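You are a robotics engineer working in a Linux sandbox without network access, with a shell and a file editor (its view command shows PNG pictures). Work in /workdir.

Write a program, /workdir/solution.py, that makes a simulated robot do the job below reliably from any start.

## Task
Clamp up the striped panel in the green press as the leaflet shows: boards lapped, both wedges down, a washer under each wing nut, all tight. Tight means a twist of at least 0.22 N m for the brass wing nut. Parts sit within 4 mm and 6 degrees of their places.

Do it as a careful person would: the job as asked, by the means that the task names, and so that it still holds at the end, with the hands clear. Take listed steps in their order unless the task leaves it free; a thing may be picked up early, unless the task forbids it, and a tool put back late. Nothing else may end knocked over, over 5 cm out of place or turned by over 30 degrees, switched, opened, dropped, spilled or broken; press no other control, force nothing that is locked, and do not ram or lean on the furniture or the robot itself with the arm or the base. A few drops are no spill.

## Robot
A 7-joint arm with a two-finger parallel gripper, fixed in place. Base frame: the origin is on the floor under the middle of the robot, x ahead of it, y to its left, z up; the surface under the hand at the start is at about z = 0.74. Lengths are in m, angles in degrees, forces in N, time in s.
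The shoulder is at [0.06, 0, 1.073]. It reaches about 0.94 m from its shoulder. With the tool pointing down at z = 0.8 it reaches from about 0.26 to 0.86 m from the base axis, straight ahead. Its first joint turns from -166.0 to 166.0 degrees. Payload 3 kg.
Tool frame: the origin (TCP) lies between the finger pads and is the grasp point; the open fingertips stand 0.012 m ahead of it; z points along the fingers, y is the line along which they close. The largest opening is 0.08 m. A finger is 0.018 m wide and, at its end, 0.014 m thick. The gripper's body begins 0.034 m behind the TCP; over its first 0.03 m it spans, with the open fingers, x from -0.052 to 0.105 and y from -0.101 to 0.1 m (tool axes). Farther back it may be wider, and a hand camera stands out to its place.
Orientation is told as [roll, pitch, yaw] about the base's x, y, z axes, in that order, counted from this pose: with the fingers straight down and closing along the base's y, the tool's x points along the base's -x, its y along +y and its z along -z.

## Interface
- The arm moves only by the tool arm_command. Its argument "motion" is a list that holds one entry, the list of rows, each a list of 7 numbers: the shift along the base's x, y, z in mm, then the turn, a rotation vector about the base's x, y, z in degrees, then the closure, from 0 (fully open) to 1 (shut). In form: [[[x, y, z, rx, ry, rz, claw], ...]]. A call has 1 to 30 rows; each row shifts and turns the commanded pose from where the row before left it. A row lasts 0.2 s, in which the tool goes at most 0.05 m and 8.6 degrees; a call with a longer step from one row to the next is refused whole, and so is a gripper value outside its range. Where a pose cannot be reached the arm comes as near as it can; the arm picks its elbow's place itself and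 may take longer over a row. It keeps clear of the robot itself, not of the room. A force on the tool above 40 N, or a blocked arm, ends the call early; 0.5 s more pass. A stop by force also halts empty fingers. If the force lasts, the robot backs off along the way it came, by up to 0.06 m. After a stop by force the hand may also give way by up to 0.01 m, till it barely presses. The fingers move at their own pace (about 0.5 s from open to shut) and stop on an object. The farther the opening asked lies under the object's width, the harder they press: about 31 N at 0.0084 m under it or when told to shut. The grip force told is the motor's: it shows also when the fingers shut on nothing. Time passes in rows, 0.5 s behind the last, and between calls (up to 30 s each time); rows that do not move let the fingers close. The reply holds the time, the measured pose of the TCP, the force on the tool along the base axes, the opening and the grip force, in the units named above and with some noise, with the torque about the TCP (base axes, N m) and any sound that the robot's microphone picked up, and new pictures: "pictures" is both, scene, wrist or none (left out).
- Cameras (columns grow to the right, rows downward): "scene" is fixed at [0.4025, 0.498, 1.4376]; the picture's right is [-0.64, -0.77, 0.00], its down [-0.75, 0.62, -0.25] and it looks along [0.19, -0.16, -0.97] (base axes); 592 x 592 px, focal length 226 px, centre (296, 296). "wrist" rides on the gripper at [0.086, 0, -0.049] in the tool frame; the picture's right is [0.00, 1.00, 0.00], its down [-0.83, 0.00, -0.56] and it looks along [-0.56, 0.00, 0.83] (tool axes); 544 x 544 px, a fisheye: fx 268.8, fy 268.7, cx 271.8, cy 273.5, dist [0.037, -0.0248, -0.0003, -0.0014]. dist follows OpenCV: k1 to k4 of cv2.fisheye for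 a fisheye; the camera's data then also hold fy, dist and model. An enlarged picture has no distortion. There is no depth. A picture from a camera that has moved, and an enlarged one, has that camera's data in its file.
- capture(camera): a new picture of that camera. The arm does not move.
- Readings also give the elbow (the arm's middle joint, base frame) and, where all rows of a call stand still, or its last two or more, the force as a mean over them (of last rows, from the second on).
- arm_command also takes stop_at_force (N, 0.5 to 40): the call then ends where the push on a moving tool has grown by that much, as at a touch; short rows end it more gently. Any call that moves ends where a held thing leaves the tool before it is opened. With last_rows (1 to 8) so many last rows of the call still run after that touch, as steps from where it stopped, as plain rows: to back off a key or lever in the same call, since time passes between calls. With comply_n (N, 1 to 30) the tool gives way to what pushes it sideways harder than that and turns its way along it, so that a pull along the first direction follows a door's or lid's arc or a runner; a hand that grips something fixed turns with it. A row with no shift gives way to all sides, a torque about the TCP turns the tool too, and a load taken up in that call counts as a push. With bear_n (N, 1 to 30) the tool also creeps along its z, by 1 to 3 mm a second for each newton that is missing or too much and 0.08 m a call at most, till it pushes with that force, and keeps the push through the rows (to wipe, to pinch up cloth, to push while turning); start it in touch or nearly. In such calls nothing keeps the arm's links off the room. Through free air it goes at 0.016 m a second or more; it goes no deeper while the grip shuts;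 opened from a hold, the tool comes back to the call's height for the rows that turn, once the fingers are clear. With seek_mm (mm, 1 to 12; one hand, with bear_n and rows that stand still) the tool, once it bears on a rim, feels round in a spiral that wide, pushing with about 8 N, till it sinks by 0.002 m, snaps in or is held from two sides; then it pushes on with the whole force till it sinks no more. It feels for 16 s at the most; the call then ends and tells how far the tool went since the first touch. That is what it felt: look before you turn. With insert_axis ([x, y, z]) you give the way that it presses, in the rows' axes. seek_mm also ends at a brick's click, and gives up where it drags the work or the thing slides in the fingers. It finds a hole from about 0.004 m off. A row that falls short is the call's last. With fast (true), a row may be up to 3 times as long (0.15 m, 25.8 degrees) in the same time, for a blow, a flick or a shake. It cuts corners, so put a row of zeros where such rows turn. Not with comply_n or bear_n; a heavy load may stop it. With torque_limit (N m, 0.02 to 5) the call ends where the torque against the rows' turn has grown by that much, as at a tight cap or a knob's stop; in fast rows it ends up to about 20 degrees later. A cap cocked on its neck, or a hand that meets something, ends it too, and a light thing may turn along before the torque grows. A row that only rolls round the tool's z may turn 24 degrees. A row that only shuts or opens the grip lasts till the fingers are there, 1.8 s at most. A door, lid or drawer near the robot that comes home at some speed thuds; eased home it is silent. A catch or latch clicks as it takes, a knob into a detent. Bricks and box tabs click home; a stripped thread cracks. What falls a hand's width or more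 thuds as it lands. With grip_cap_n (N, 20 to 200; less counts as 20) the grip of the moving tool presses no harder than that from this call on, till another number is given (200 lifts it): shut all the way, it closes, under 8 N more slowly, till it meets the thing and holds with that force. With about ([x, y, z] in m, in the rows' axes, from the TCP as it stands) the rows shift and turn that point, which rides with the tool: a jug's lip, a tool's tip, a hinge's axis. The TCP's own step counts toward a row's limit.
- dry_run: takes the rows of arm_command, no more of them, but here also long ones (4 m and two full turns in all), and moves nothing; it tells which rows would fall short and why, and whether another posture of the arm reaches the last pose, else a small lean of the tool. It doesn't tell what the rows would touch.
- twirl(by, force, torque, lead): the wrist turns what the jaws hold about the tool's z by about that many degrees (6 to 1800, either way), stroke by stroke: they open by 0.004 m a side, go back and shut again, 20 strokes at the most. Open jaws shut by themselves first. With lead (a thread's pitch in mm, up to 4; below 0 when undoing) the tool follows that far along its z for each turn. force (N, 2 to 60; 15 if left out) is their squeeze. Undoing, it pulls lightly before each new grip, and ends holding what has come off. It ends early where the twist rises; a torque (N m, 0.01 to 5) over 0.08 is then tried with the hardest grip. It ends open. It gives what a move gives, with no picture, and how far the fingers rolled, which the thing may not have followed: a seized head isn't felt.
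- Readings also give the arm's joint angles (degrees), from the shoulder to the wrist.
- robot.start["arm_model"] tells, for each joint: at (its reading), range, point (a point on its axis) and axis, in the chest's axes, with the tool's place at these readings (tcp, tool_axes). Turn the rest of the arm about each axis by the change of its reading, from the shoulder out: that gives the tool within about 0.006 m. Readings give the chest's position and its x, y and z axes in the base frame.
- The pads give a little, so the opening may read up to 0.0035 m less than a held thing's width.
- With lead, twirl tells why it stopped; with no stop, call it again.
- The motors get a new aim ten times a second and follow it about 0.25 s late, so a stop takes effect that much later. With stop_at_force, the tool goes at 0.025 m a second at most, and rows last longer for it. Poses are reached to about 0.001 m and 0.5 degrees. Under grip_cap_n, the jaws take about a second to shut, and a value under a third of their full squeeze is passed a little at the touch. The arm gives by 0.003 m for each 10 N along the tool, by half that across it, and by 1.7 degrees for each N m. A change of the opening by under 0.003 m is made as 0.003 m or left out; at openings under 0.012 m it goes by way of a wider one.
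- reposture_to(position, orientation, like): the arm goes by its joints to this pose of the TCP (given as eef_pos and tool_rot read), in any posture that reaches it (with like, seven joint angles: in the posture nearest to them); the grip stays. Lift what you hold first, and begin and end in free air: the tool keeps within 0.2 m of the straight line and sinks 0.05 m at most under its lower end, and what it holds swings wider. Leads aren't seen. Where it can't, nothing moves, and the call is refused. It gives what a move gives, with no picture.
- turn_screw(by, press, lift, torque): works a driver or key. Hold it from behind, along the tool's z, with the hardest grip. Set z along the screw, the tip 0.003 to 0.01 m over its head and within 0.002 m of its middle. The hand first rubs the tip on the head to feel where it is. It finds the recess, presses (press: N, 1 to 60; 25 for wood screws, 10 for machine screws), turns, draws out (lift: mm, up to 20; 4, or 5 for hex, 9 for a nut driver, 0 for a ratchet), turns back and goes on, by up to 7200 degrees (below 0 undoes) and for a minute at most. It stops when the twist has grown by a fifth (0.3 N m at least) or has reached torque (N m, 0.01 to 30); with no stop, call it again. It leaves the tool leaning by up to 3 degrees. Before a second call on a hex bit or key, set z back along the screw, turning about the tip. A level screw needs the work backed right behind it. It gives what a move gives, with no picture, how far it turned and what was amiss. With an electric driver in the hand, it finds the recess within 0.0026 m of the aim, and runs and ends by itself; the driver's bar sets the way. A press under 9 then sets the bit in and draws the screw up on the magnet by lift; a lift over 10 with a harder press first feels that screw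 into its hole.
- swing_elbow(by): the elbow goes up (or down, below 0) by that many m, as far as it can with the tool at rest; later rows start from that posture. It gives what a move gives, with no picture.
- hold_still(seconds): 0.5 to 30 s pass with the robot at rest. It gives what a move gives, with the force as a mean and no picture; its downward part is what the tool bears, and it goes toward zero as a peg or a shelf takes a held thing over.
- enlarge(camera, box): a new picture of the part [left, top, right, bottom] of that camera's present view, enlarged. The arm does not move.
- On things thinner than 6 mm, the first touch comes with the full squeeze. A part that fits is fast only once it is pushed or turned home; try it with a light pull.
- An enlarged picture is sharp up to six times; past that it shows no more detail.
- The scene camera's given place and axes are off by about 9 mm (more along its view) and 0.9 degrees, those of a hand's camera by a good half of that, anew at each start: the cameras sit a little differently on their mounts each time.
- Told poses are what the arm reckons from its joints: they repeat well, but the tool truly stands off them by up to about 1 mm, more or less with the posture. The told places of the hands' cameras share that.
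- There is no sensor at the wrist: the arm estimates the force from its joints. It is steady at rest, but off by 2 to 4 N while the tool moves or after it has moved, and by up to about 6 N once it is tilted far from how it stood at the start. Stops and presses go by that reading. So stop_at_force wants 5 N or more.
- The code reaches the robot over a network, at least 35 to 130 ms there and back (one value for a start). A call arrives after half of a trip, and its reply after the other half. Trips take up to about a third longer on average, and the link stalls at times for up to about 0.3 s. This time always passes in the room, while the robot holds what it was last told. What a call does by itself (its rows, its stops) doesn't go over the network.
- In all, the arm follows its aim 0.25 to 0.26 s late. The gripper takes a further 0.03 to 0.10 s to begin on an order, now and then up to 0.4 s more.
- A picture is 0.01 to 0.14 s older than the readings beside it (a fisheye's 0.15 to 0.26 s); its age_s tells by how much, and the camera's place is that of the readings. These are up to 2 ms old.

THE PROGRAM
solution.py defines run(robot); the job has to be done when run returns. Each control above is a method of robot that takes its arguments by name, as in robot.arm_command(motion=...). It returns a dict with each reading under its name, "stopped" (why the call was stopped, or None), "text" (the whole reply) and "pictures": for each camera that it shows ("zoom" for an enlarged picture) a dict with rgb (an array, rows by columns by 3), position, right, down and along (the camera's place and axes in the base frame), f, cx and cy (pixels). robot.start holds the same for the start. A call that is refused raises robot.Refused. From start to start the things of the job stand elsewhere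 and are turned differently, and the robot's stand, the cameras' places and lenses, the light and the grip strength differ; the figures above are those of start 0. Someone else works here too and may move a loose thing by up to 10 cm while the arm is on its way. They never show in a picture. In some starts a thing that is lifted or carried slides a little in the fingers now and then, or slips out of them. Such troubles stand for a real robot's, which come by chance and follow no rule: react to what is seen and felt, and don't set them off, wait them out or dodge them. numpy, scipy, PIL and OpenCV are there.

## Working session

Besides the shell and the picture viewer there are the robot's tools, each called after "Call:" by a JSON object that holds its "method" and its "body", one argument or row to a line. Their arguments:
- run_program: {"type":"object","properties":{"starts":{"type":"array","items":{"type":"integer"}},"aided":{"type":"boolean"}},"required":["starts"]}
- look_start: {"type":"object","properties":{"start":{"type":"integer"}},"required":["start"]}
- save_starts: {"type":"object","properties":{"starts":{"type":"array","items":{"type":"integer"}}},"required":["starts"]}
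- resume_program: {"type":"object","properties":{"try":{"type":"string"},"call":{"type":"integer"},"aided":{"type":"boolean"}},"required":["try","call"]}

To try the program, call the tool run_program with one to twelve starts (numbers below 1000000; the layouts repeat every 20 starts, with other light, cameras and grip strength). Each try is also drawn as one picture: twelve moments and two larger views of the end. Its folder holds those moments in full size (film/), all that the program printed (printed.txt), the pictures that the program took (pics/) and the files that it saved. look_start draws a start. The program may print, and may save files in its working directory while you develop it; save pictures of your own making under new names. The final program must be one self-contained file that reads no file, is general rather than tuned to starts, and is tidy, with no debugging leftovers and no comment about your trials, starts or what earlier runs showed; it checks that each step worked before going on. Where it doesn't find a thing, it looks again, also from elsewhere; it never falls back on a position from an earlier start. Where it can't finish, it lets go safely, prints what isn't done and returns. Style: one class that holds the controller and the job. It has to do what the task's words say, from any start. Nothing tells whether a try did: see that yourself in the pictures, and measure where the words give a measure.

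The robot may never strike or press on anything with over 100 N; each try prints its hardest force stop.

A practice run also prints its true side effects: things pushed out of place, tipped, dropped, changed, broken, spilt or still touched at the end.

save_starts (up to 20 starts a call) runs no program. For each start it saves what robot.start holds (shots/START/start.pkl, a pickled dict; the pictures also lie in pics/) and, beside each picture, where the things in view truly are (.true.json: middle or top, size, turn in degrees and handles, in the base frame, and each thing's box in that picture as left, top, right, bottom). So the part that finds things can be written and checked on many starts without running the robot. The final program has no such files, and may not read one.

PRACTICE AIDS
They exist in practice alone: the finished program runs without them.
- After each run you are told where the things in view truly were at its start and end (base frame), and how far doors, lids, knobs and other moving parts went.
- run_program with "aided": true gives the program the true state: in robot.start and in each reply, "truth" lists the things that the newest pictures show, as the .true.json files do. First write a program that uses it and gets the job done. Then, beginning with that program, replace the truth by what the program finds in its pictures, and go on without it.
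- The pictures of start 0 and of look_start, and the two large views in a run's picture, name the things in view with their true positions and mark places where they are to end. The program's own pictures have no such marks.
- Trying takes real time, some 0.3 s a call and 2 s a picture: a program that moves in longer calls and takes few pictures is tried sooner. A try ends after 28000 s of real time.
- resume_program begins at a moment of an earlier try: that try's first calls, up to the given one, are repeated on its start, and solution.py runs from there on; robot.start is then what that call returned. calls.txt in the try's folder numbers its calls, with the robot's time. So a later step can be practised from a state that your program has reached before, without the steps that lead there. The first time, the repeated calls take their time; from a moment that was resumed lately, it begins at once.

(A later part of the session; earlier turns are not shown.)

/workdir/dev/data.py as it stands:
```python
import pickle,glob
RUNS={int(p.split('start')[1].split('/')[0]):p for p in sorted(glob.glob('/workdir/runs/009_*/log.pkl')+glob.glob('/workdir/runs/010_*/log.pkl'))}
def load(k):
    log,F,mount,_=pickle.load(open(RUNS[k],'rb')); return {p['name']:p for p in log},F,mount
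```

```bash
cd /workdir && cat src/h_job.py src/z_run.py
```

```text
    # ------------------------------------------------------------ the panel and the wedges

    def lay_cauls(self, height):
        for y in (56, -56):
            self.install(order("caul", 0, y, height), self.put)

    def close_panel(self):
        """Pushes the boards that are in the press together, against the fence."""
        boards = [part for part in self.placed if family_of(part.kind) == "board"]
        places = FIRST_BOARD_X + BOARD_PITCH * np.arange(len(boards))
        free = boards[-1].seat[0, 3] / MM + 38
        self.set_opening(0)
        self.travel(self.hand_at(free, 0, 55))
        self.lower(self.hand_at(free, 0, 30.5))
        self.move(self.hand_at(places[-1] + 29.5, 0, 30.5), stride=1.2, rest=2, stop_at_force=10)
        self.move(self.hand_at(free, 0, 30.5), self.hand_at(free, 0, 60), self.hand_at(places[-1], -10, 85),
                  stride=10, rest=2)
        for board, x in zip(boards, places):
            board.seat = pose((x * MM, *board.seat[1:3, 3]))
        self.placed.remove(boards[-1])
        closed = self.see_placed(boards[-1], boards[-1].seat)
        self.count_in(boards[-1])
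        return closed

    def lay_panel(self):
        x = FIRST_BOARD_X
        for kind, walnut in PANEL:
            if kind == "last board":
                if not any(self.close_panel() for _ in range(2)):
                    raise Mishap("the boards did not close up")
                x = self.placed[-1].seat[0, 3] / MM + BOARD_PITCH
            board = self.install(order(kind, x + BOARD_GAP, 0, 23.3, (0,), 8, walnut), self.put)
            x = max(board.seat[0, 3] / MM, x + BOARD_GAP / 2) + BOARD_PITCH

    def put_wedge(self, seat, most_drop):
        part = self.held
        self.insert(seat, most_drop, force=20, short=15 * MM)
        seat = shifted(seat, UP * ((self.tool @ part.in_hand)[2, 3] - (self.press.pose @ seat)[2, 3]))
        self.let_go()
        part.pose = self.press.pose @ seat
        return self.count_in(part)

    def press_wedge(self, wedge):
        """Presses a wedge down with the shut fingers; tells whether it is down."""
        x, y, z = wedge.seat[:3, 3] / MM
        self.set_opening(0)
        self.travel(self.hand_at(x, y, z + 48))
        for past in (5, 8, 10, 11):
            self.move(self.hand_at(x, y, WEDGE_DOWN - past), stride=1.5, rest=2)
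            proud = apply(inverse(self.press.pose), self.tool[:3, 3])[2] / MM - WEDGE_DOWN
            self.move(shifted(self.tool, (past + proud + 4) * MM * UP), stride=10, rest=1)
            if proud < 1:
                break
        wedge.seat[2, 3] = (26.5 + max(proud, 0)) * MM
        wedge.pose = self.press.pose @ wedge.seat
        return abs(proud) < 3

    def set_wedges(self):
        wedges = []
        for y in (22, -22):
            wedges.append(self.install(order("wedge", 97.4, y, 30, most_drop=8), self.put_wedge))
            self.press_wedge(wedges[-1])
        if not all([self.press_wedge(wedge) for wedge in wedges]):
            raise Mishap("a wedge does not go down")

    # ------------------------------------------------------------ the washers and the nuts

    def lay_washers(self):
        for x, y, _ in STUDS / MM:
            self.install(order("washer", x, y, 48.4, range(0, 360, 15), 8), self.put)

    def hand_on(self, nut, yaw, rise=0.0):
        return pose(nut.pose[:3, 3] + UP * (NUT_GRIP + rise), tool_axes(yaw))

    def stroke_left(self):
        """How far the wrist may still turn clockwise in this stroke."""
        return lean_and_yaw(self.tool)[1] - heading(self.tool[:3, 3]) - STROKE_END

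    def roll(self, degrees, stride=22.5, **options):
        """Turns the hand about the vertical, clockwise if below 0."""
        count = int(np.ceil(abs(degrees) / stride))
        return self.command([(0, 0, 0, 0, 0, degrees / count) for _ in range(count)], **options)

    def grip_nut(self, nut):
        """Shuts the fingers on the flats of a nut's hub, wound back for a stroke."""
        least = heading(nut.pose[:3, 3]) + STROKE_END + 45
        yaw = least + (heading(nut.pose[:3, 0]) - NUT_FLATS - least) % 180
        if np.linalg.norm((self.tool - nut.pose)[:2, 3]) > 0.01:
            self.set_opening(0.03)
            self.travel(self.hand_on(nut, yaw, 0.03), rest=2)
            self.see_nut(nut)
            yaw += wrapped(heading(nut.pose[:3, 0]) - NUT_FLATS - yaw, 180)
            self.move(self.hand_on(nut, yaw, 0.025))
            self.lower(self.hand_on(nut, yaw, 3 * MM))
        else:
            self.roll(yaw - lean_and_yaw(self.tool)[1])
        self.move(self.hand_on(nut, yaw))
        self.set_opening(0)
        if not 0.014 < self.opening < 0.021:
            raise Mishap("the fingers did not close on a nut's hub")

    def release_nut(self, nut, opening=0.05):
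        yaw = lean_and_yaw(self.tool)[1]
        nut.pose = pose(nut.pose[:3, 3], turn(UP, yaw + NUT_FLATS))
        nut.seat = inverse(self.press.pose) @ nut.pose
        self.set_opening(opening)
        self.move(self.hand_on(nut, yaw, 3 * MM), rest=2)

    def see_nut(self, nut):
        """Finds a nut on its stud; returns the gap between it and its washer."""
        view = self.look(nut.pose[:3, 3] + block((-22, 22), (-22, 22), (-18, 18)) * MM)
        under = min((part for part in self.placed if part.kind == "washer"),
                    key=lambda part: np.linalg.norm((part.pose - nut.pose)[:3, 3]))
        others = [part for part in self.fixed if part is not nut]
        guesses = [thing("nut", nut.pose @ pose(rotation=spin)) for spin in spins(UP, range(-60, 61, 5))]
        seen = search(guesses, [view], lattice((1, 1, 2), 1), 1, others)[:3]
        for guess in seen:
            fit(guess, [view], others, reach=2, doubt=spread((0.5, 0.5, 2), (0.1, 0.1, 5)), play=EXACT)
        seen = best_supported(seen)
        washer = thing("washer", pose((*seen.pose[:2, 3], under.pose[2, 3])))
        fit(washer, [view], [seen], reach=1.5, doubt=spread((0.25, 0.25, 1), 0.1), play=EXACT)
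        nut.support = seen.support
        if seen.support < 0.35:
            raise Mishap("a nut does not stand on its stud")
        gap = (seen.pose - washer.pose)[2, 3] - 7.5 * MM
        nut.pose = pose((*nut.pose[:2, 3], under.pose[2, 3] + 7.5 * MM + gap), turn(UP, heading(seen.pose[:3, 0])))
        nut.seat = inverse(self.press.pose) @ nut.pose
        return gap

    def put_nut(self, seat, most_drop):
        """Starts the held nut on its stud and runs it down till it nearly meets its washer."""
        nut = self.held
        self.insert(shifted(seat, -1.5 * MM * UP), most_drop, short=3.5 * MM)
        nut.pose, self.held, gap = self.press.pose @ seat, None, 7 * MM
        for _ in range(24):
            degrees = min(self.stroke_left(), (gap - NUT_GAP) / THREAD_PITCH * 360)
            self.roll(-degrees, torque_limit=0.5)
            nut.pose = shifted(nut.pose, -UP * THREAD_PITCH * degrees / 360)
            self.release_nut(nut)
            gap = self.see_nut(nut)
            if gap < NUT_GAP + 0.2 * MM:
                return self.count_in(nut)
            self.grip_nut(nut)
            if gap > 6.3 * MM:
                self.move(shifted(self.tool, -1.5 * MM * UP))
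        raise Mishap("a nut does not run down its stud")

    def twist(self, torque):
        """Turns the gripped nut till it resists with a torque; tells whether it did within the stroke."""
        for _ in range(30):
            felt = self.reading["ft_torque"][2]
            if felt > torque:
                self.command([STILL])
                if self.reading["ft_torque"][2] > torque - 0.05:
                    return True
            if self.stroke_left() < 2:
                break
            self.roll(-self.stroke_left(), stride=4, torque_limit=max(0.15, torque + 0.05 - felt))
        return False

    def tighten(self, nut, torque):
        self.move(shifted(self.tool, 0.03 * UP), stride=12)
        self.lift_elbow()
        for _ in range(8):
            self.grip_nut(nut)
            tight = self.twist(torque)
            self.release_nut(nut, 0.03 if tight else 0.05)
            gap = self.see_nut(nut)
            if tight and gap < 1.5 * MM:
                return
            self.set_opening(0.05)
        raise Mishap("a nut does not come tight")

    def screw_nuts(self):
        nuts = [self.install(order("nut", x, y, 63.1, range(0, 360, 15), 0), self.put_nut)
                for x, y, _ in STUDS / MM]
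        for torque in NUT_TORQUES:
            for nut in nuts:
                self.tighten(nut, torque)

    # ------------------------------------------------------------ the job

    def get_ready(self):
        self.find_press()
        self.locate_leaflet()
        self.take_stock()
        self.furniture += [thing("washer bars", pose((*part.pose[:2, 3], WASHER_BAR_Z))) for part in self.loose
                           if part.kind == "washer" and lowest(part) > MAT_Z + 4 * MM]

    def stand_clear(self):
        with suppress(Mishap, self.robot.Refused):
            self.free_hand()
        if self.press:
            with suppress(Mishap, self.robot.Refused):
                self.travel(self.hand_at(0, 0, 250))

    def steps(self):
        return [("finding the press and the parts", self.get_ready),
                ("the lower cauls", lambda: self.lay_cauls(8.3)),
                ("the boards", self.lay_panel),
                ("the wedges", self.set_wedges),
                ("the upper cauls", lambda: self.lay_cauls(38.3)),
                ("the washers", self.lay_washers),
                ("the wing nuts", self.screw_nuts)]

    def work(self):
        steps = self.steps()
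        try:
            while steps:
                steps[0][1]()
                steps.pop(0)
            print("The panel is clamped up.")
        except (Mishap, self.robot.Refused) as trouble:
            print(f"Stopped because {trouble}. Not done: {', '.join(name for name, _ in steps)}.")
        self.stand_clear()


def run(robot):
    PanelClamper(robot).work()
```

```bash
cd /workdir && grep -v "extra:" runs/027_start14/printed.txt | cut -c1-220 | head -120; ls runs/027_start14 | head -30; du -sh runs
```

```text
press [463.3  199.49 759.8 ] [ -0.    0.  -81.7] 0.81
leaflet [('[103.13 208.56 -18.16] [ 0.5  0.3 92.6]', np.float64(0.93))]
[33] caul0 caul  [296.66  -6.69  -3.16] [-3.  0. 90.] sup 0.70  cpu 0.8 
[39] caul1 caul  [248.05  -6.81   3.06] [ 0.2 -2.9 90.1] sup 0.43  cpu 0.8 
[45] caul2 caul  [344.57  -6.63  -3.41] [-3.5  0.  90. ] sup 0.69  cpu 0.8 
[51] caul3 caul  [197.11  -6.56  -3.63] [-1.3 -0.  91.5] sup 0.38  cpu 1.0 REJECTED
[57] caul4 caul  [-286.79   58.87   -3.29] [-8.  -0.1 89.1] sup 0.25  cpu 0.6 REJECTED
[63] caul5 caul  [-413.72   37.05   -2.03] [-1.4  0.1 88.3] sup 0.16  cpu 0.7 REJECTED
[69] caul6 caul  [-337.72   40.04    6.54] [ 6.9  4.4 96. ] sup 0.10  cpu 0.6 REJECTED
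[75] caul7 caul  [-219.72    7.45   -2.93] [ 4.5 -0.7 89.6] sup 0.17  cpu 0.6 REJECTED
[82] board8 first board W [-217.12   66.96   -5.59] [ 0.5 -0.2 -0.7] sup 0.58 [1.6  1.3  1.78 1.19] cpu 1.5 
[89] board9 lapped board W [-345.09   68.51   -5.56] [ 0.4 -0.5 -0.8] sup 0.55 [1.64 1.04 1.51 1.01] cpu 1.6 
[96] board10 last board  [-350.32  -59.3    -4.81] [ 0.1  0.2 89.4] sup 0.67 [1.51 1.18 1.84 1.46] cpu 0.8 
[103] board11 lapped board W [-351.44 -129.3    -5.09] [ 0.2  0.2 89.4] sup 0.51 [1.56 0.97 1.41 0.88] cpu 1.7 
[110] board12 lapped board  [-281.17   67.42   -4.76] [ 0.3 -0.1 -0.7] sup 0.61 [1.76 1.06 1.63 1.41] cpu 1.7 
[117] board13 lapped board  [-408.97   69.08   -5.  ] [ 0.4  0.1 -0.7] sup 0.63 [1.87 1.12 1.72 1.44] cpu 1.7 
[123] washer14 washer  [406.36  52.94  -1.4 ] [-0.   0.  81.6] sup 0.88  cpu 0.3 
[129] washer15 washer  [406.25  13.61  -1.36] [ 0.  -0.1 81.3] sup 0.88  cpu 0.3 
[135] washer16 washer  [406.57 131.99  -1.49] [ 0.1 -0.1 80. ] sup 0.87  cpu 0.3 
[141] washer17 washer  [406.32  92.43  -1.32] [ 0.1 -0.1 81.2] sup 0.87  cpu 0.4 
[147] nut18 nut  [ 405.97 -105.06   -5.71] [ 0.1 -0.  -0.1] sup 0.73  cpu 0.5 
[153] nut19 nut  [405.98 -26.06  -5.73] [ -0.2   0.  179.9] sup 0.72  cpu 0.6 
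[159] nut20 nut  [405.92 -65.54  -5.59] [ 0.1 -0.1 -0.1] sup 0.74  cpu 0.6 
[165] nut21 nut  [ 398.71 -184.64  -13.33] [-0.1 -0.  -0.9] sup 0.70  cpu 3.2 
[171] wedge22 wedge  [-213.2  -115.81   14.02] [ -0.    0.  122.6] sup 0.00  cpu 0.9 REJECTED
[177] wedge23 wedge  [-228.64 -166.11   14.  ] [-0.  -0.  81.7] sup 0.00  cpu 0.9 REJECTED
[183] wedge24 wedge  [ 199.47 -125.01   -6.9 ] [-132.5   84.4  137.3] sup 0.51  cpu 2.5 
[189] wedge25 wedge  [200.09 112.79  -6.28] [128.5 -84.9 -38.5] sup 0.48  cpu 2.2 
== call 189 t=266 cpu=32 real=338 stock {'caul': 1}
  plan caul [296.66  -6.69  -3.16] [-3.  0. 90.] grip [-42.   0.  12.] [180.   0. 180.] slack 5.0 drop 14.5 risk 0.1 cost 3.7 to [ 0.  56.   8.3] [  0.   0. 180.] cpu 1.5
  [194] again [0.37 0.46 0.12] rot 0.2 sup 0.71
  [200] in hand [-0.25  0.12  0.91] [ 0.01 -0.01  0.08] sup [0.62 0.73 0.77 0.64] open 21.3 SLID
     press moved [0.22 0.03] sup 0.80
  [203] in hand [-0.22  0.13  1.03] [ 0.01 -0.15  0.08] sup [0.79 0.67 0.71 0.81] open 21.3 
     press moved [-0.01  0.04] sup 0.81
    [212] insert  [41.66 57.06 34.75] [179.9  -0.2  -0.1] [1.1 0.  1.2] Tz 0.23 open 21.3
     press moved [-0.06 -0.27] sup 0.84
  [215] placed caul [-0.14 56.17  9.03] [   0.     0.3 -179.9] sup 0.79 
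== call 215 t=304 cpu=34 real=396 caul
  plan caul [247.92  -6.56   3.06] [ 0.2 -2.9 90.1] grip [-42.   0.  12.] [180.   0. 180.] slack 5.0 drop 14.5 risk 0.1 cost 3.7 to [  0.  -56.    8.3] [  0.   0. 180.] cpu 1.6
  [218] again [ 0.63 -0.12 -0.01] rot 0.1 sup 0.77
  [224] in hand [-0.79  0.08  3.99] [-0.    2.67  0.13] sup [0.53 0.51 0.88 0.5 ] open 21.1 SLID
     press moved [-0.19  0.23] sup 0.90
  [227] in hand [-0.78  0.09  3.99] [-0.01  2.68  0.12] sup [0.89 0.87 0.5  0.89] open 21.1 
     press moved [0.23 0.08] sup 0.87
    [236] insert  [ 43.31 -56.41  35.43] [179.9   2.3   0.4] [-0.6 -0.2  1.2] Tz 0.30 open 21.1
     press moved [-0.1   0.05] sup 0.84
  [239] placed caul [  0.7  -56.22   8.96] [ -0.1   0.3 180. ] sup 0.86 
== call 239 t=338 cpu=36 real=450 caul
  plan first board [-217.09   66.99   -5.59] [ 0.5 -0.2 -0.8] grip [-3.1 40.  14.2] [-180.    0.   90.] slack 5.0 drop 2.0 risk 0.8 cost 4.0 to [-82.5   0.   23.3] [0. 0. 0.] cpu 0.1
  [242] again [0.31 0.2  0.02] rot 0.3 sup 0.70
  [248] in hand [-0.37  0.01  0.01] [ 0.07 -0.06  0.18] sup [0.53 0.51 0.52 0.23] open 28.6 
     press moved [ 0.13 -0.4 ] sup 0.67
  [251] in hand [10.03 -0.01  8.22] [  0.   -25.6   -0.02] sup [0.47 0.61 0.51 0.48] open 28.6 SLID
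     press moved [-0.05  0.02] sup 0.65
  [254] in hand [16.64 -0.19 12.09] [  0.04 -20.97  -0.17] sup [0.58 0.75 0.74 0.75] open 28.6 SLID
     press moved [-0.03 -1.4 ] sup 0.77
  [257] in hand [18.4  -0.17 13.17] [  0.05 -18.82  -0.3 ] sup [0.3  0.53 0.52 0.53] open 28.6 SLID
     press moved [0. 0.] sup 0.08
A try with the first board failed: the press is no longer where it was.
  [263] in hand [8.95 0.03 1.87] [ 0.06  1.49 -0.12] sup [0.01 0.3  0.31 0.31] open 28.6 SLID
[273] board26 first board W [263.99  47.34  -4.41] [ -0.7  -0.7 179.3] sup 0.55 [1.48 1.19 1.5  1.34] cpu 2.2 
     press moved [-1.87 -6.35] sup 0.43
  plan first board [268.07  46.3   -4.41] [ -0.7  -0.7 177.7] grip [-3.1 -8.  14.2] [180.   0. -90.] slack 5.0 drop 2.0 risk 0.8 cost 1.2 to [-82.5   0.   23.3] [0. 0. 0.] cpu 0.1
  [280] again [ 0.6   0.36 -0.11] rot 0.4 sup 0.69
  [287] in hand [ 3.21 -0.02 -0.29] [-0.03 -9.46  0.28] sup [0.45 0.21 0.59 0.22] open 28.6 SLID
     press moved [ 0.2  -0.67] sup 0.41
  [290] in hand [ 2.23 -0.03  5.75] [-0.03 -9.28  0.34] sup [0.48 0.44 0.67 0.28] open 28.6 SLID
     press moved [ 0.17 -0.39] sup 0.35
   [299] arm_command stopped: stopped in row 6: the force on the tool changed by as much as was asked; the commanded pose now lies on the row's line, as far along as the tool got [0.4327, 0.2831, 0.8032] [-2.3, -0.5, 0.8
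    [299] insert  [-85.39  -6.58  43.33] [179.9  -9.2 -89.7] [-2.3 -0.5  0.8] Tz 0.32 open 28.6
     press moved [-0.1  -1.92] sup 0.81
  [302] placed first board [-82.51   0.07  23.25] [-0.1 -0.1  0.1] sup 0.80 
== call 302 t=429 cpu=40 real=595 first board
  plan lapped board [-275.35   89.44   -4.76] [ 0.3 -0.1 -3.2] grip [-3.1 -8.  14.2] [180.   0. -90.] slack 5.0 drop 6.0 risk 0.8 cost 2.0 to [-51.81   0.    23.3 ] [0. 0. 0.] cpu 0.2
  plan lapped board [-402.94   96.77   -5.  ] [ 0.4  0.1 -3.2] grip [-3.1 -8.  14.2] [180.   0. -90.] slack 5.0 drop 6.0 risk 0.8 cost 2.0 to [-51.81   0.    23.3 ] [0. 0. 0.] cpu 0.1
  [305] again [ 0.05  0.01 -0.  ] rot 0.0 sup 0.00
A try with the lapped board failed: the lapped board is no longer where it was.
     press moved [-0.44  0.18] sup 0.79
[316] board27 last board  [-258.16   88.86   -4.27] [  0.3   0.4 176.6] sup 0.17  cpu 1.5 REJECTED
[334] caul28 caul  [-218.46   49.53    8.94] [ 1.6  5.8 90.5] sup 0.16  cpu 0.7 REJECTED
[340] caul29 caul  [ 445.26 -221.11   -2.46] [-67.1  -1.7 176.7] sup 0.27  cpu 1.0 REJECTED
[346] caul30 caul  [ 475.96 -284.      8.6 ] [ -41.2   -5.9 -155. ] sup 0.12  cpu 1.1 REJECTED
[352] caul31 caul  [ 468.4  -253.08   -9.41] [-50.6  -2.6 155.1] sup 0.05  cpu 1.1 REJECTED
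[358] caul32 caul  [-254.32 -217.81  -12.03] [   0.     0.  -107.2] sup 0.00  cpu 0.4 REJECTED
[364] board33 lapped board  [-213.75   75.83   -5.1 ] [ -0.    0.  177.5] sup 0.00  cpu 0.7 REJECTED
[370] board34 lapped board  [207.72   0.04  -9.05] [ 0.7 13.  -2.2] sup 0.19  cpu 2.5 REJECTED
[376] board35 first board  [495.51 242.56  -9.33] [ -1.2  -2.4 -92.9] sup 0.21  cpu 2.2 REJECTED
[382] board36 last board  [ 430.1  -249.98    4.83] [ -16.7   42.1 -138.9] sup 0.08  cpu 2.2 REJECTED
[388] board37 lapped board  [-245.77 -205.21  -13.17] [  0.   -0.  -13.8] sup 0.00  cpu 0.6 REJECTED
  plan lapped board [-402.27   97.3    -5.  ] [ 0.4  0.1 -3.3] grip [-3.1 -8.  14.2] [180.   0. -90.] slack 5.0 drop 6.0 risk 0.8 cost 2.0 to [-51.81   0.    23.3 ] [0. 0. 0.] cpu 0.2
  [391] again [0. 0. 0.] rot 0.0 sup 0.00
A try with the lapped board failed: the lapped board is no longer where it was.
     press moved [ 0.34 -0.05] sup 0.78
[403] board38 lapped board  [-402.74   97.39   -4.79] [ 0.5  0.  -3.3] sup 0.63 [1.84 1.11 1.72 1.46] cpu 2.6 
  plan lapped board [-402.74   97.39   -4.79] [ 0.5  0.  -3.3] grip [-3.1 -8.  14.2] [180.   0. -90.] slack 5.0 drop 6.0 risk 0.8 cost 2.0 to [-51.81   0.    23.3 ] [0. 0. 0.] cpu 0.2
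  [408] again [-0.15 -0.2   0.12] rot 0.1 sup 0.60
  [414] in hand [ 6.04 -0.01 -1.9 ] [ 0.01 -7.03 -0.09] sup [0.5  0.27 0.76 0.28] open 28.6 SLID
     press moved [0.26 0.12] sup 0.74
  [417] in hand [ 5.78 -0.05 -1.84] [-0.   -7.26  0.04] sup [0.75 0.68 0.76 0.74] open 28.6 
     press moved [-0.07  0.03] sup 0.75
    [426] insert  [-55.32  -3.08  44.16] [-179.7   -7.4  -90.1] [ 0.1 -0.6 -0.5] Tz 0.11 open 28.6
     press moved [-0.19 -0.03] sup 0.79
  [429] placed lapped board [-52.5   -0.34  23.62] [-0.1 -0.3  0.2] sup 0.48 NOT OK
[435] board39 last board  [-51.94  -1.52  27.18] [-0.6  0.4  0.2] sup 0.39  cpu 1.6 REJECTED
[453] caul40 caul  [-218.33   48.75    8.38] [ 1.8  6.3 90.4] sup 0.15  cpu 0.7 REJECTED
[459] caul41 caul  [ 444.79 -221.02   -2.73] [-71.1  -2.  176.8] sup 0.24  cpu 0.8 REJECTED
[465] caul42 caul  [ 477.02 -293.7    -6.19] [ -88.6    0.6 -155.1] sup 0.09  cpu 0.9 REJECTED
[471] caul43 caul  [ 470.29 -252.54   10.29] [ 30.6  11.3 158.6] sup 0.06  cpu 0.8 REJECTED
[477] caul44 caul  [-515.21 -197.91  -12.22] [ -0.    0.  175.3] sup 0.00  cpu 0.3 REJECTED
[483] board45 lapped board  [-213.8    75.88   -5.1 ] [ -0.    0.  177.5] sup 0.00  cpu 0.6 REJECTED
[489] board46 lapped board  [199.36  -5.38  -6.52] [  2.6   8.8 179.4] sup 0.19  cpu 1.9 REJECTED
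[495] board47 lapped board  [495.31 239.37  -9.95] [ -0.8  -4.3 -93.9] sup 0.23  cpu 1.6 REJECTED
[501] board48 last board  [ 431.94 -248.26    4.61] [ -15.7   43.7 -135.5] sup 0.09  cpu 1.8 REJECTED
[507] board49 last board  [ 434.38 -299.69   -5.81] [ -4.9   0.3 177.3] sup 0.20  cpu 1.8 REJECTED
A try with the lapped board failed: the lapped board does not sit in its place.
     press moved [-0.11 -0.1 ] sup 0.78
[532] caul50 caul  [-218.49   49.29    9.21] [ 1.6  5.8 90.4] sup 0.16  cpu 0.8 REJECTED
[538] caul51 caul  [ 446.29 -227.49   -9.51] [ 88.9  -0.1 177.4] sup 0.31  cpu 0.9 REJECTED
[544] caul52 caul  [ 475.96 -284.76    8.51] [ -41.3   -6.  -155.4] sup 0.12  cpu 1.0 REJECTED
calls.txt
ck_189.pkl
ck_215.pkl
ck_239.pkl
ck_302.pkl
ck_860.pkl
film
film.png
log.pkl
pics
printed.txt
solution.py
768M	runs
```

```bash
cd /workdir && cat dev/lib.py dev/show.py; nproc; free -g; df -h /workdir
```

```text
import sys,glob,pickle,time
sys.path.insert(0,'/workdir/dev')
for f in sorted(glob.glob('/workdir/src/[a-d]_*.py')): exec(compile(open(f).read(),f,'exec'))
from data import *
np.set_printoptions(precision=2,suppress=True,linewidth=160)
def views_of(L,mount,names,err=np.zeros(6)):
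    return [make_view(L[n],camera_pose(L[n])@inverse(mount),nudged(mount,err),L[n]['opening']) for n in names]
def overlay(view,parts,others=(),col=(255,0,255),im=None):
    im=view.rgb[...,::-1].copy() if im is None else im
    for p in parts:
        e=visible_edges(p,view,[o for o in others if o is not p])
        for q in project(view,apply(p.pose,e[:,:3])): cv2.circle(im,tuple((q*16).round().astype(int).tolist()),12,col,-1,cv2.LINE_AA,4)
    return im
def sheet(ims,cols,name='/tmp/a.png',sz=None):
    ims=[cv2.resize(i,(sz,sz),interpolation=cv2.INTER_AREA) if sz else i for i in ims]
    while len(ims)%cols: ims.append(ims[0]*0)
    cv2.imwrite(name,np.vstack([np.hstack(ims[i:i+cols]) for i in range(0,len(ims),cols)]))
def label(im,t): cv2.putText(im,str(t),(5,22),0,.7,(0,255,0),2); return im
def desc(T): return f"{T[:3,3]*1e3} rpy {Rotation.from_matrix(T[:3,:3]).as_euler('xyz',degrees=True)}"
import json
KIND={'oak caul':'caul','thick washer':'washer','beech wedge':'wedge','walnut edge board':'first board','pale edge board':'last board','pale lapped board':'lapped board','walnut lapped board':'lapped board'}
def truth(k):
    out=[]
    for t in json.load(open(f'/workdir/shots/{k%20}/pics/000_scene.true.json'))['things']:
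        if t['name'] in KIND: out.append(thing(KIND[t['name']],pose(t['centre'],turn(UP,t['yaw'])),name=t['name'],tilt=t['tilt']))
    return out
def loadlog(run):
    D=pickle.load(open(f'/workdir/runs/{run}/log.pkl','rb')); V=[]
    for v in D['views']:
        w=make_view(dict(rgb=cv2.imdecode(v.jpg,1)[...,::-1].copy() if hasattr(v,'call') else cv2.imdecode(v.jpg,1),f=v.f,cx=v.centre[0]+.5,cy=v.centre[1]+.5),v.tool,inverse(v.tool)@v.camera,v.opening); w.tag=v.tag; w.parts=[thing(*p) for p in getattr(v,'parts',[])]; w.call=getattr(v,'call',0); V.append(w)
    D['views']=V; return D
exec(open('/workdir/dev/lib.py').read())
# show.py run cols sel...   sel = tag prefix, or #call, or #a-b
D=loadlog(sys.argv[1]); ims=[]
def want(v):
    for a in sys.argv[3:]:
        if a[0]=='#':
            lo,_,hi=a[1:].partition('-')
            if int(lo)<=v.call<=int(hi or lo): return True
        elif v.tag==a or (a[-1]=='*' and v.tag.startswith(a[:-1])): return True
for v in D['views']:
    if want(v):
        parts=v.parts+[thing(n['kind'],n['pose']) for n in D['notes'] if n['tag']==v.tag]
        im=v.rgb[...,::-1].copy()
        for p in parts: overlay(v,[p],parts,(0,255,255) if p.kind=='press' else (255,0,255),im)
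        ims.append(label(im,f'{v.tag} {v.call}'))
c=int(sys.argv[2]); sheet(ims,c,sz=None if c<=3 else 1800//c)
2
               total        used        free      shared  buff/cache   available
Mem:               3           0           3           0           0           3
Swap:              0           0           0
Filesystem      Size  Used Avail Use% Mounted on
/dev/vda        252G  2.3G   79G   3% /
```

```bash
cd /workdir && python3 dev/show.py 027_start14 4 wedge22 wedge23 wedge24 '#305' '#391' 'board33' 'caul3'
```

```text
(no output)
```

View /tmp/a.png

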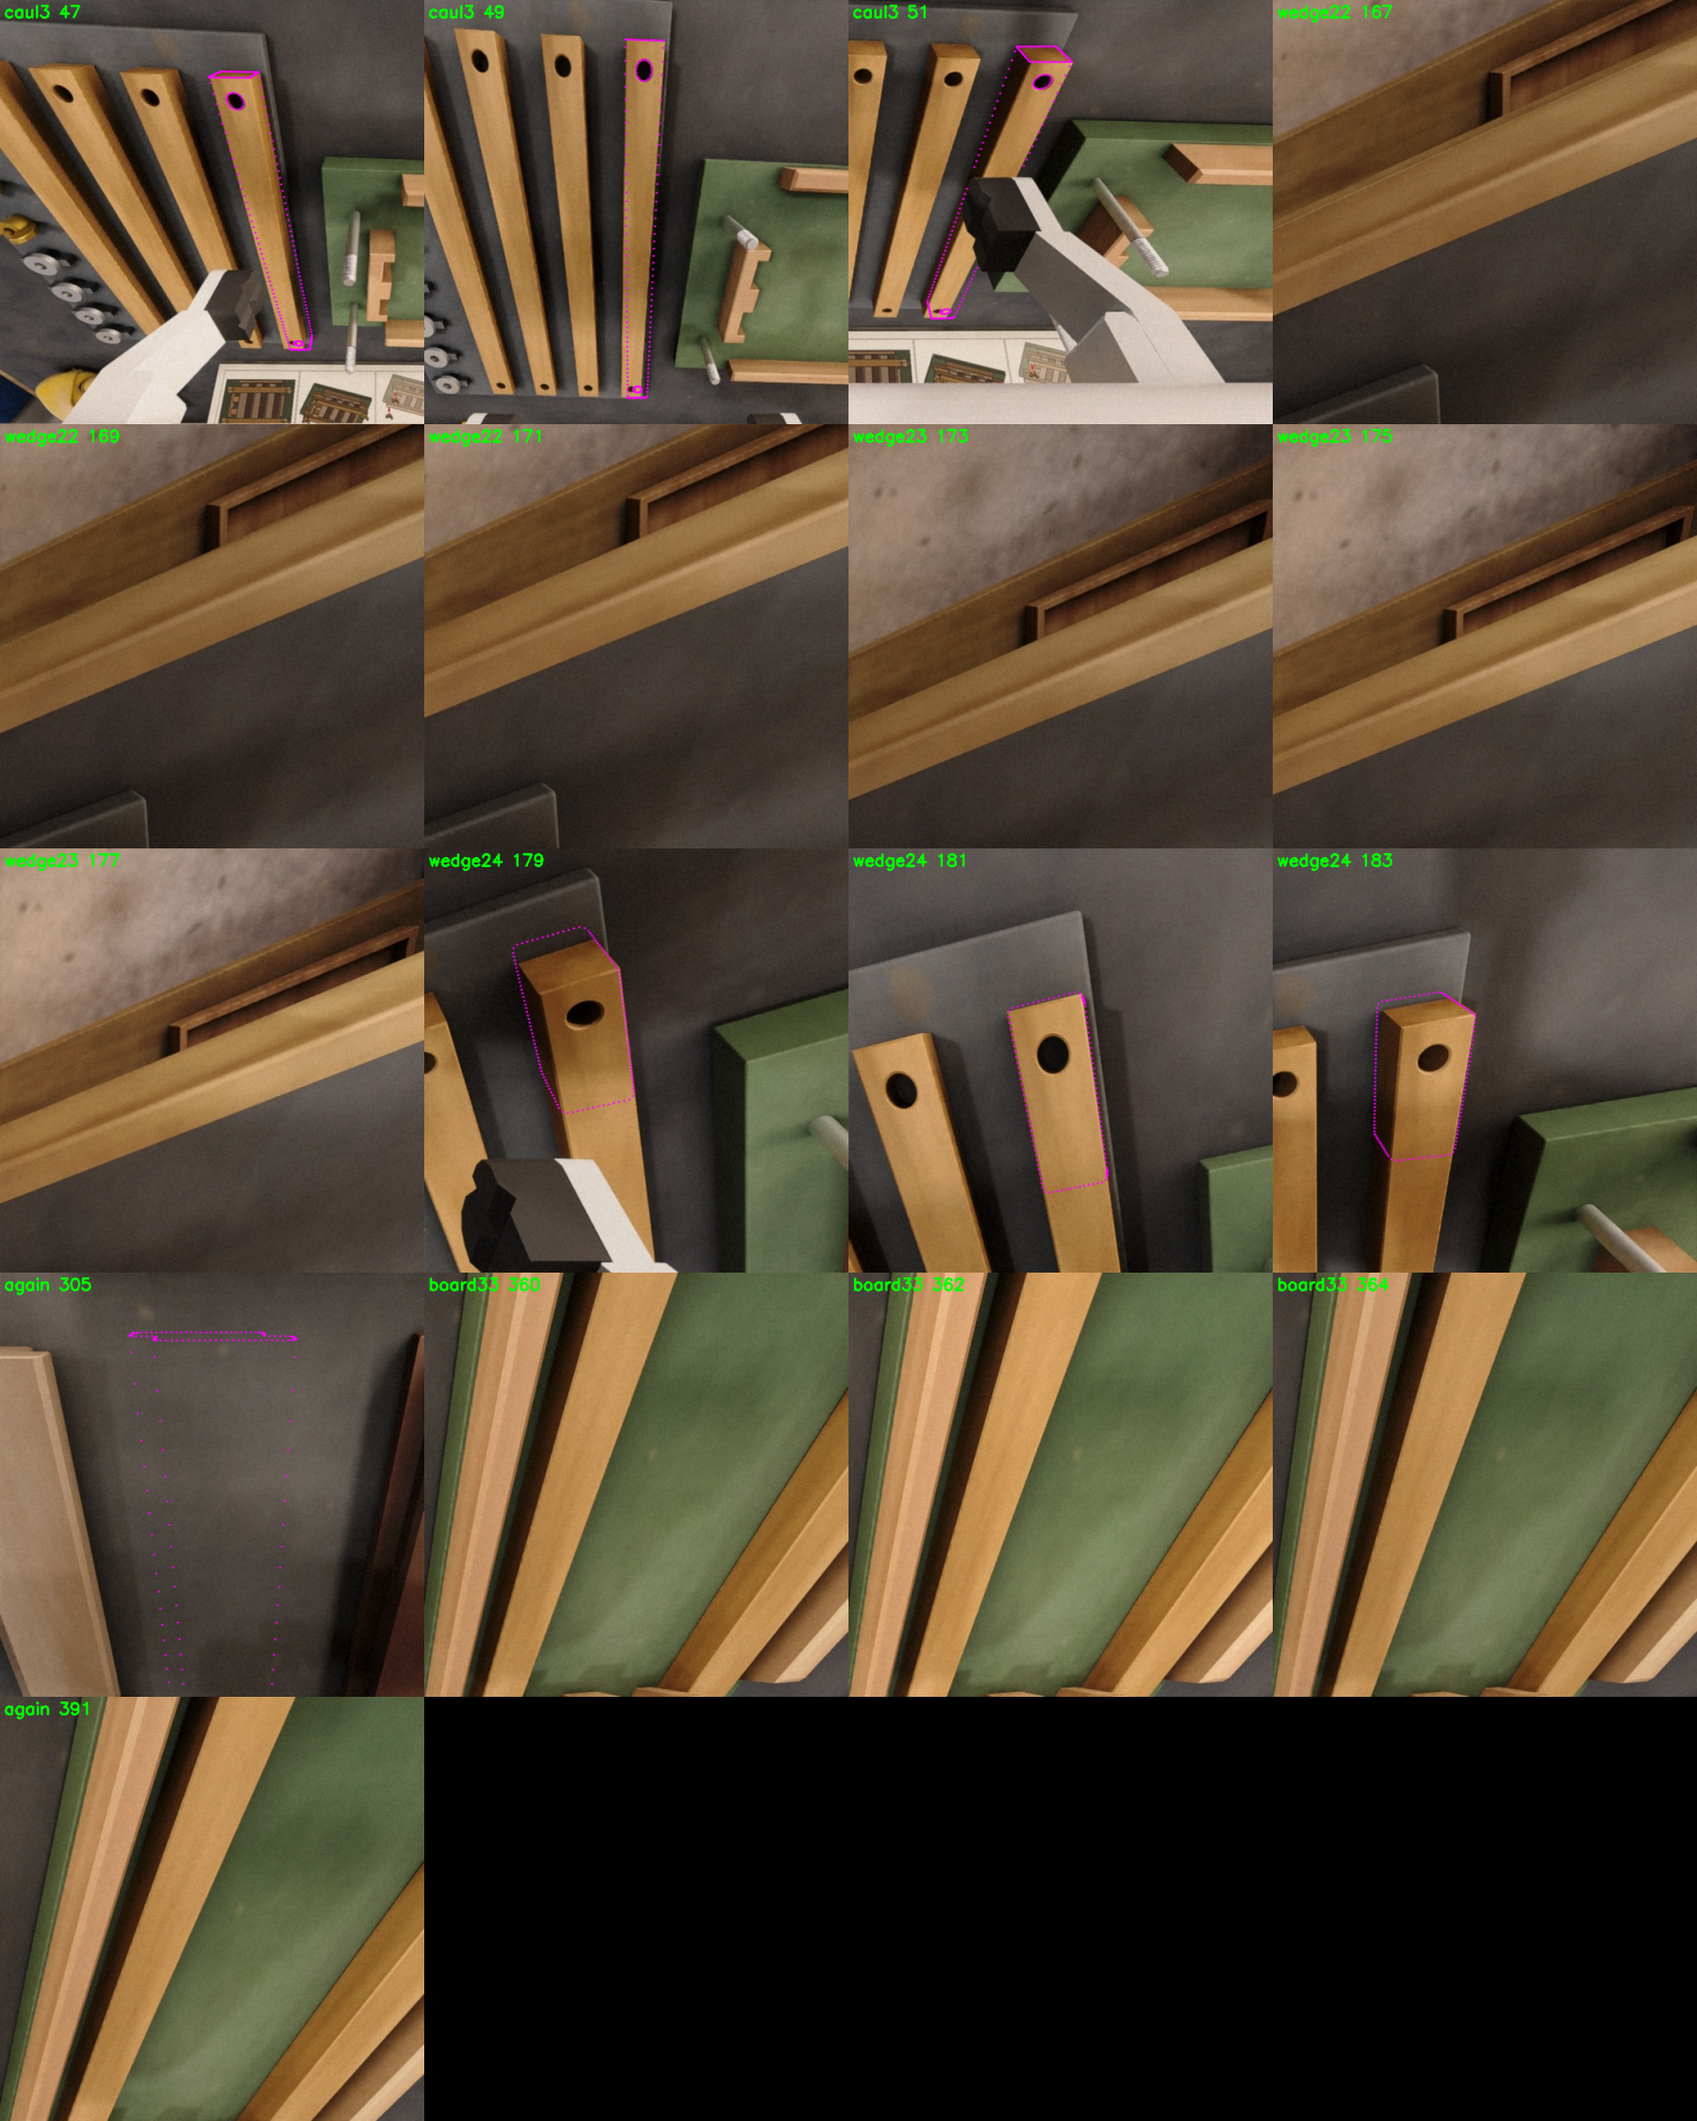

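```bash
cd /workdir && grep -E "^\s+\[(16[4-9]|17[0-8]|35[7-9]|36[0-5]|38[89]|39[0-3])\]" runs/027_start14/printed.txt | cut -c1-420; sed -n '164,172p' runs/027_start14/calls.txt | cut -c1-300
```

```text
   [164] extra: {'mean force': [2.03, -0.58, 1.26], "joints allow a turn about the tool's z of": [190.0, -180.0]}
   [165] extra: {'3.33 times; it has an f, cx and cy of its own': ''}
   [166] extra: {'out of reach, approached as far as the arm can': 'row 4 (row 4: joint 4 at its end (1 is at the shoulder); short by 0.036 m and 4.0 degrees)', "joints allow a turn about the tool's z of": [180.0, -140.0]}
   [167] extra: {'3.04 times; it has an f, cx and cy of its own': ''}
   [168] extra: {'out of reach, approached as far as the arm can': 'row 1 (row 1: joint 4 at its end (1 is at the shoulder); short by 0.035 m and 4.0 degrees)', "joints allow a turn about the tool's z of": [180.0, -140.0]}
   [169] extra: {'3.05 times; it has an f, cx and cy of its own': ''}
   [170] extra: {'out of reach, approached as far as the arm can': 'row 1 (row 1: joint 4 at its end (1 is at the shoulder); short by 0.033 m and 5.0 degrees)', "joints allow a turn about the tool's z of": [180.0, -140.0]}
   [171] extra: {'3.09 times; it has an f, cx and cy of its own': ''}
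   [172] extra: {'out of reach, approached as far as the arm can': 'row 1 (row 1: joint 4 at its end (1 is at the shoulder); short by 0.037 m and 5.0 degrees)', "joints allow a turn about the tool's z of": [180.0, -140.0]}
   [173] extra: {'2.79 times; it has an f, cx and cy of its own': ''}
   [174] extra: {'out of reach, approached as far as the arm can': 'row 1 (row 1: joint 4 at its end (1 is at the shoulder); short by 0.036 m and 4.0 degrees)', "joints allow a turn about the tool's z of": [180.0, -140.0]}
   [175] extra: {'2.81 times; it has an f, cx and cy of its own': ''}
   [176] extra: {'out of reach, approached as far as the arm can': 'row 1 (row 1: joint 4 at its end (1 is at the shoulder); short by 0.033 m and 5.0 degrees)', "joints allow a turn about the tool's z of": [180.0, -140.0]}
   [177] extra: {'2.86 times; it has an f, cx and cy of its own': ''}
   [178] extra: {'out of reach, approached as far as the arm can': 'row 1 (row 1: joint 2, 4 at its end (1 is at the shoulder); short by 0.01 m and 1.0 degrees)', "joints allow a turn about the tool's z of": [180.0, -140.0]}
   [357] extra: {'out of reach, approached as far as the arm can': 'row 1 (row 1: joint 4 at its end (1 is at the shoulder); short by 0.036 m and 6.0 degrees)', "joints allow a turn about the tool's z of": [70.0, -240.0]}
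   [358] extra: {'0.76 times; it has an f, cx and cy of its own': ''}
   [359] extra: {'out of reach, approached as far as the arm can': "row 1 (row 1: the arm would meet the robot's body; short by 0.039 m and 7.0 degrees)", "joints allow a turn about the tool's z of": [70.0, -240.0]}
   [360] extra: {'1.19 times; it has an f, cx and cy of its own': ''}
   [361] extra: {'out of reach, approached as far as the arm can': "row 1 (row 1: the arm would meet the robot's body; short by 0.033 m and 8.0 degrees)", "joints allow a turn about the tool's z of": [70.0, -240.0]}
   [362] extra: {'1.19 times; it has an f, cx and cy of its own': ''}
   [363] extra: {'out of reach, approached as far as the arm can': "row 1 (row 1: the arm would meet the robot's body; short by 0.026 m and 8.0 degrees)", "joints allow a turn about the tool's z of": [70.0, -240.0]}
   [364] extra: {'1.19 times; it has an f, cx and cy of its own': ''}
   [365] extra: {'mean force': [-1.0, 0.43, 1.32], "joints allow a turn about the tool's z of": [170.0, -160.0]}
   [388] extra: {'1.78 times; it has an f, cx and cy of its own': ''}
   [389] extra: {'mean force': [-0.09, 0.45, 0.67], "joints allow a turn about the tool's z of": [80.0, -240.0]}
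   [390] extra: {'out of reach, approached as far as the arm can': "row 3 (row 3: the arm would meet the robot's body; short by 0.024 m and 4.0 degrees)", "joints allow a turn about the tool's z of": [80.0, -240.0]}
   [391] extra: {'1.17 times; it has an f, cx and cy of its own': ''}
  [391] again [0. 0. 0.] rot 0.0 sup 0.00
   [392] extra: {'mean force': [-0.4, -0.97, 1.58], "joints allow a turn about the tool's z of": [80.0, -240.0]}
   [393] extra: {"joints allow a turn about the tool's z of": [80.0, 0.0]}
164 235.8 s arm_command
165 235.9 s enlarge
166 241.9 s arm_command
167 242.0 s enlarge
168 242.8 s arm_command
169 242.8 s enlarge
170 243.6 s arm_command
171 243.7 s enlarge
172 245.3 s arm_command
```

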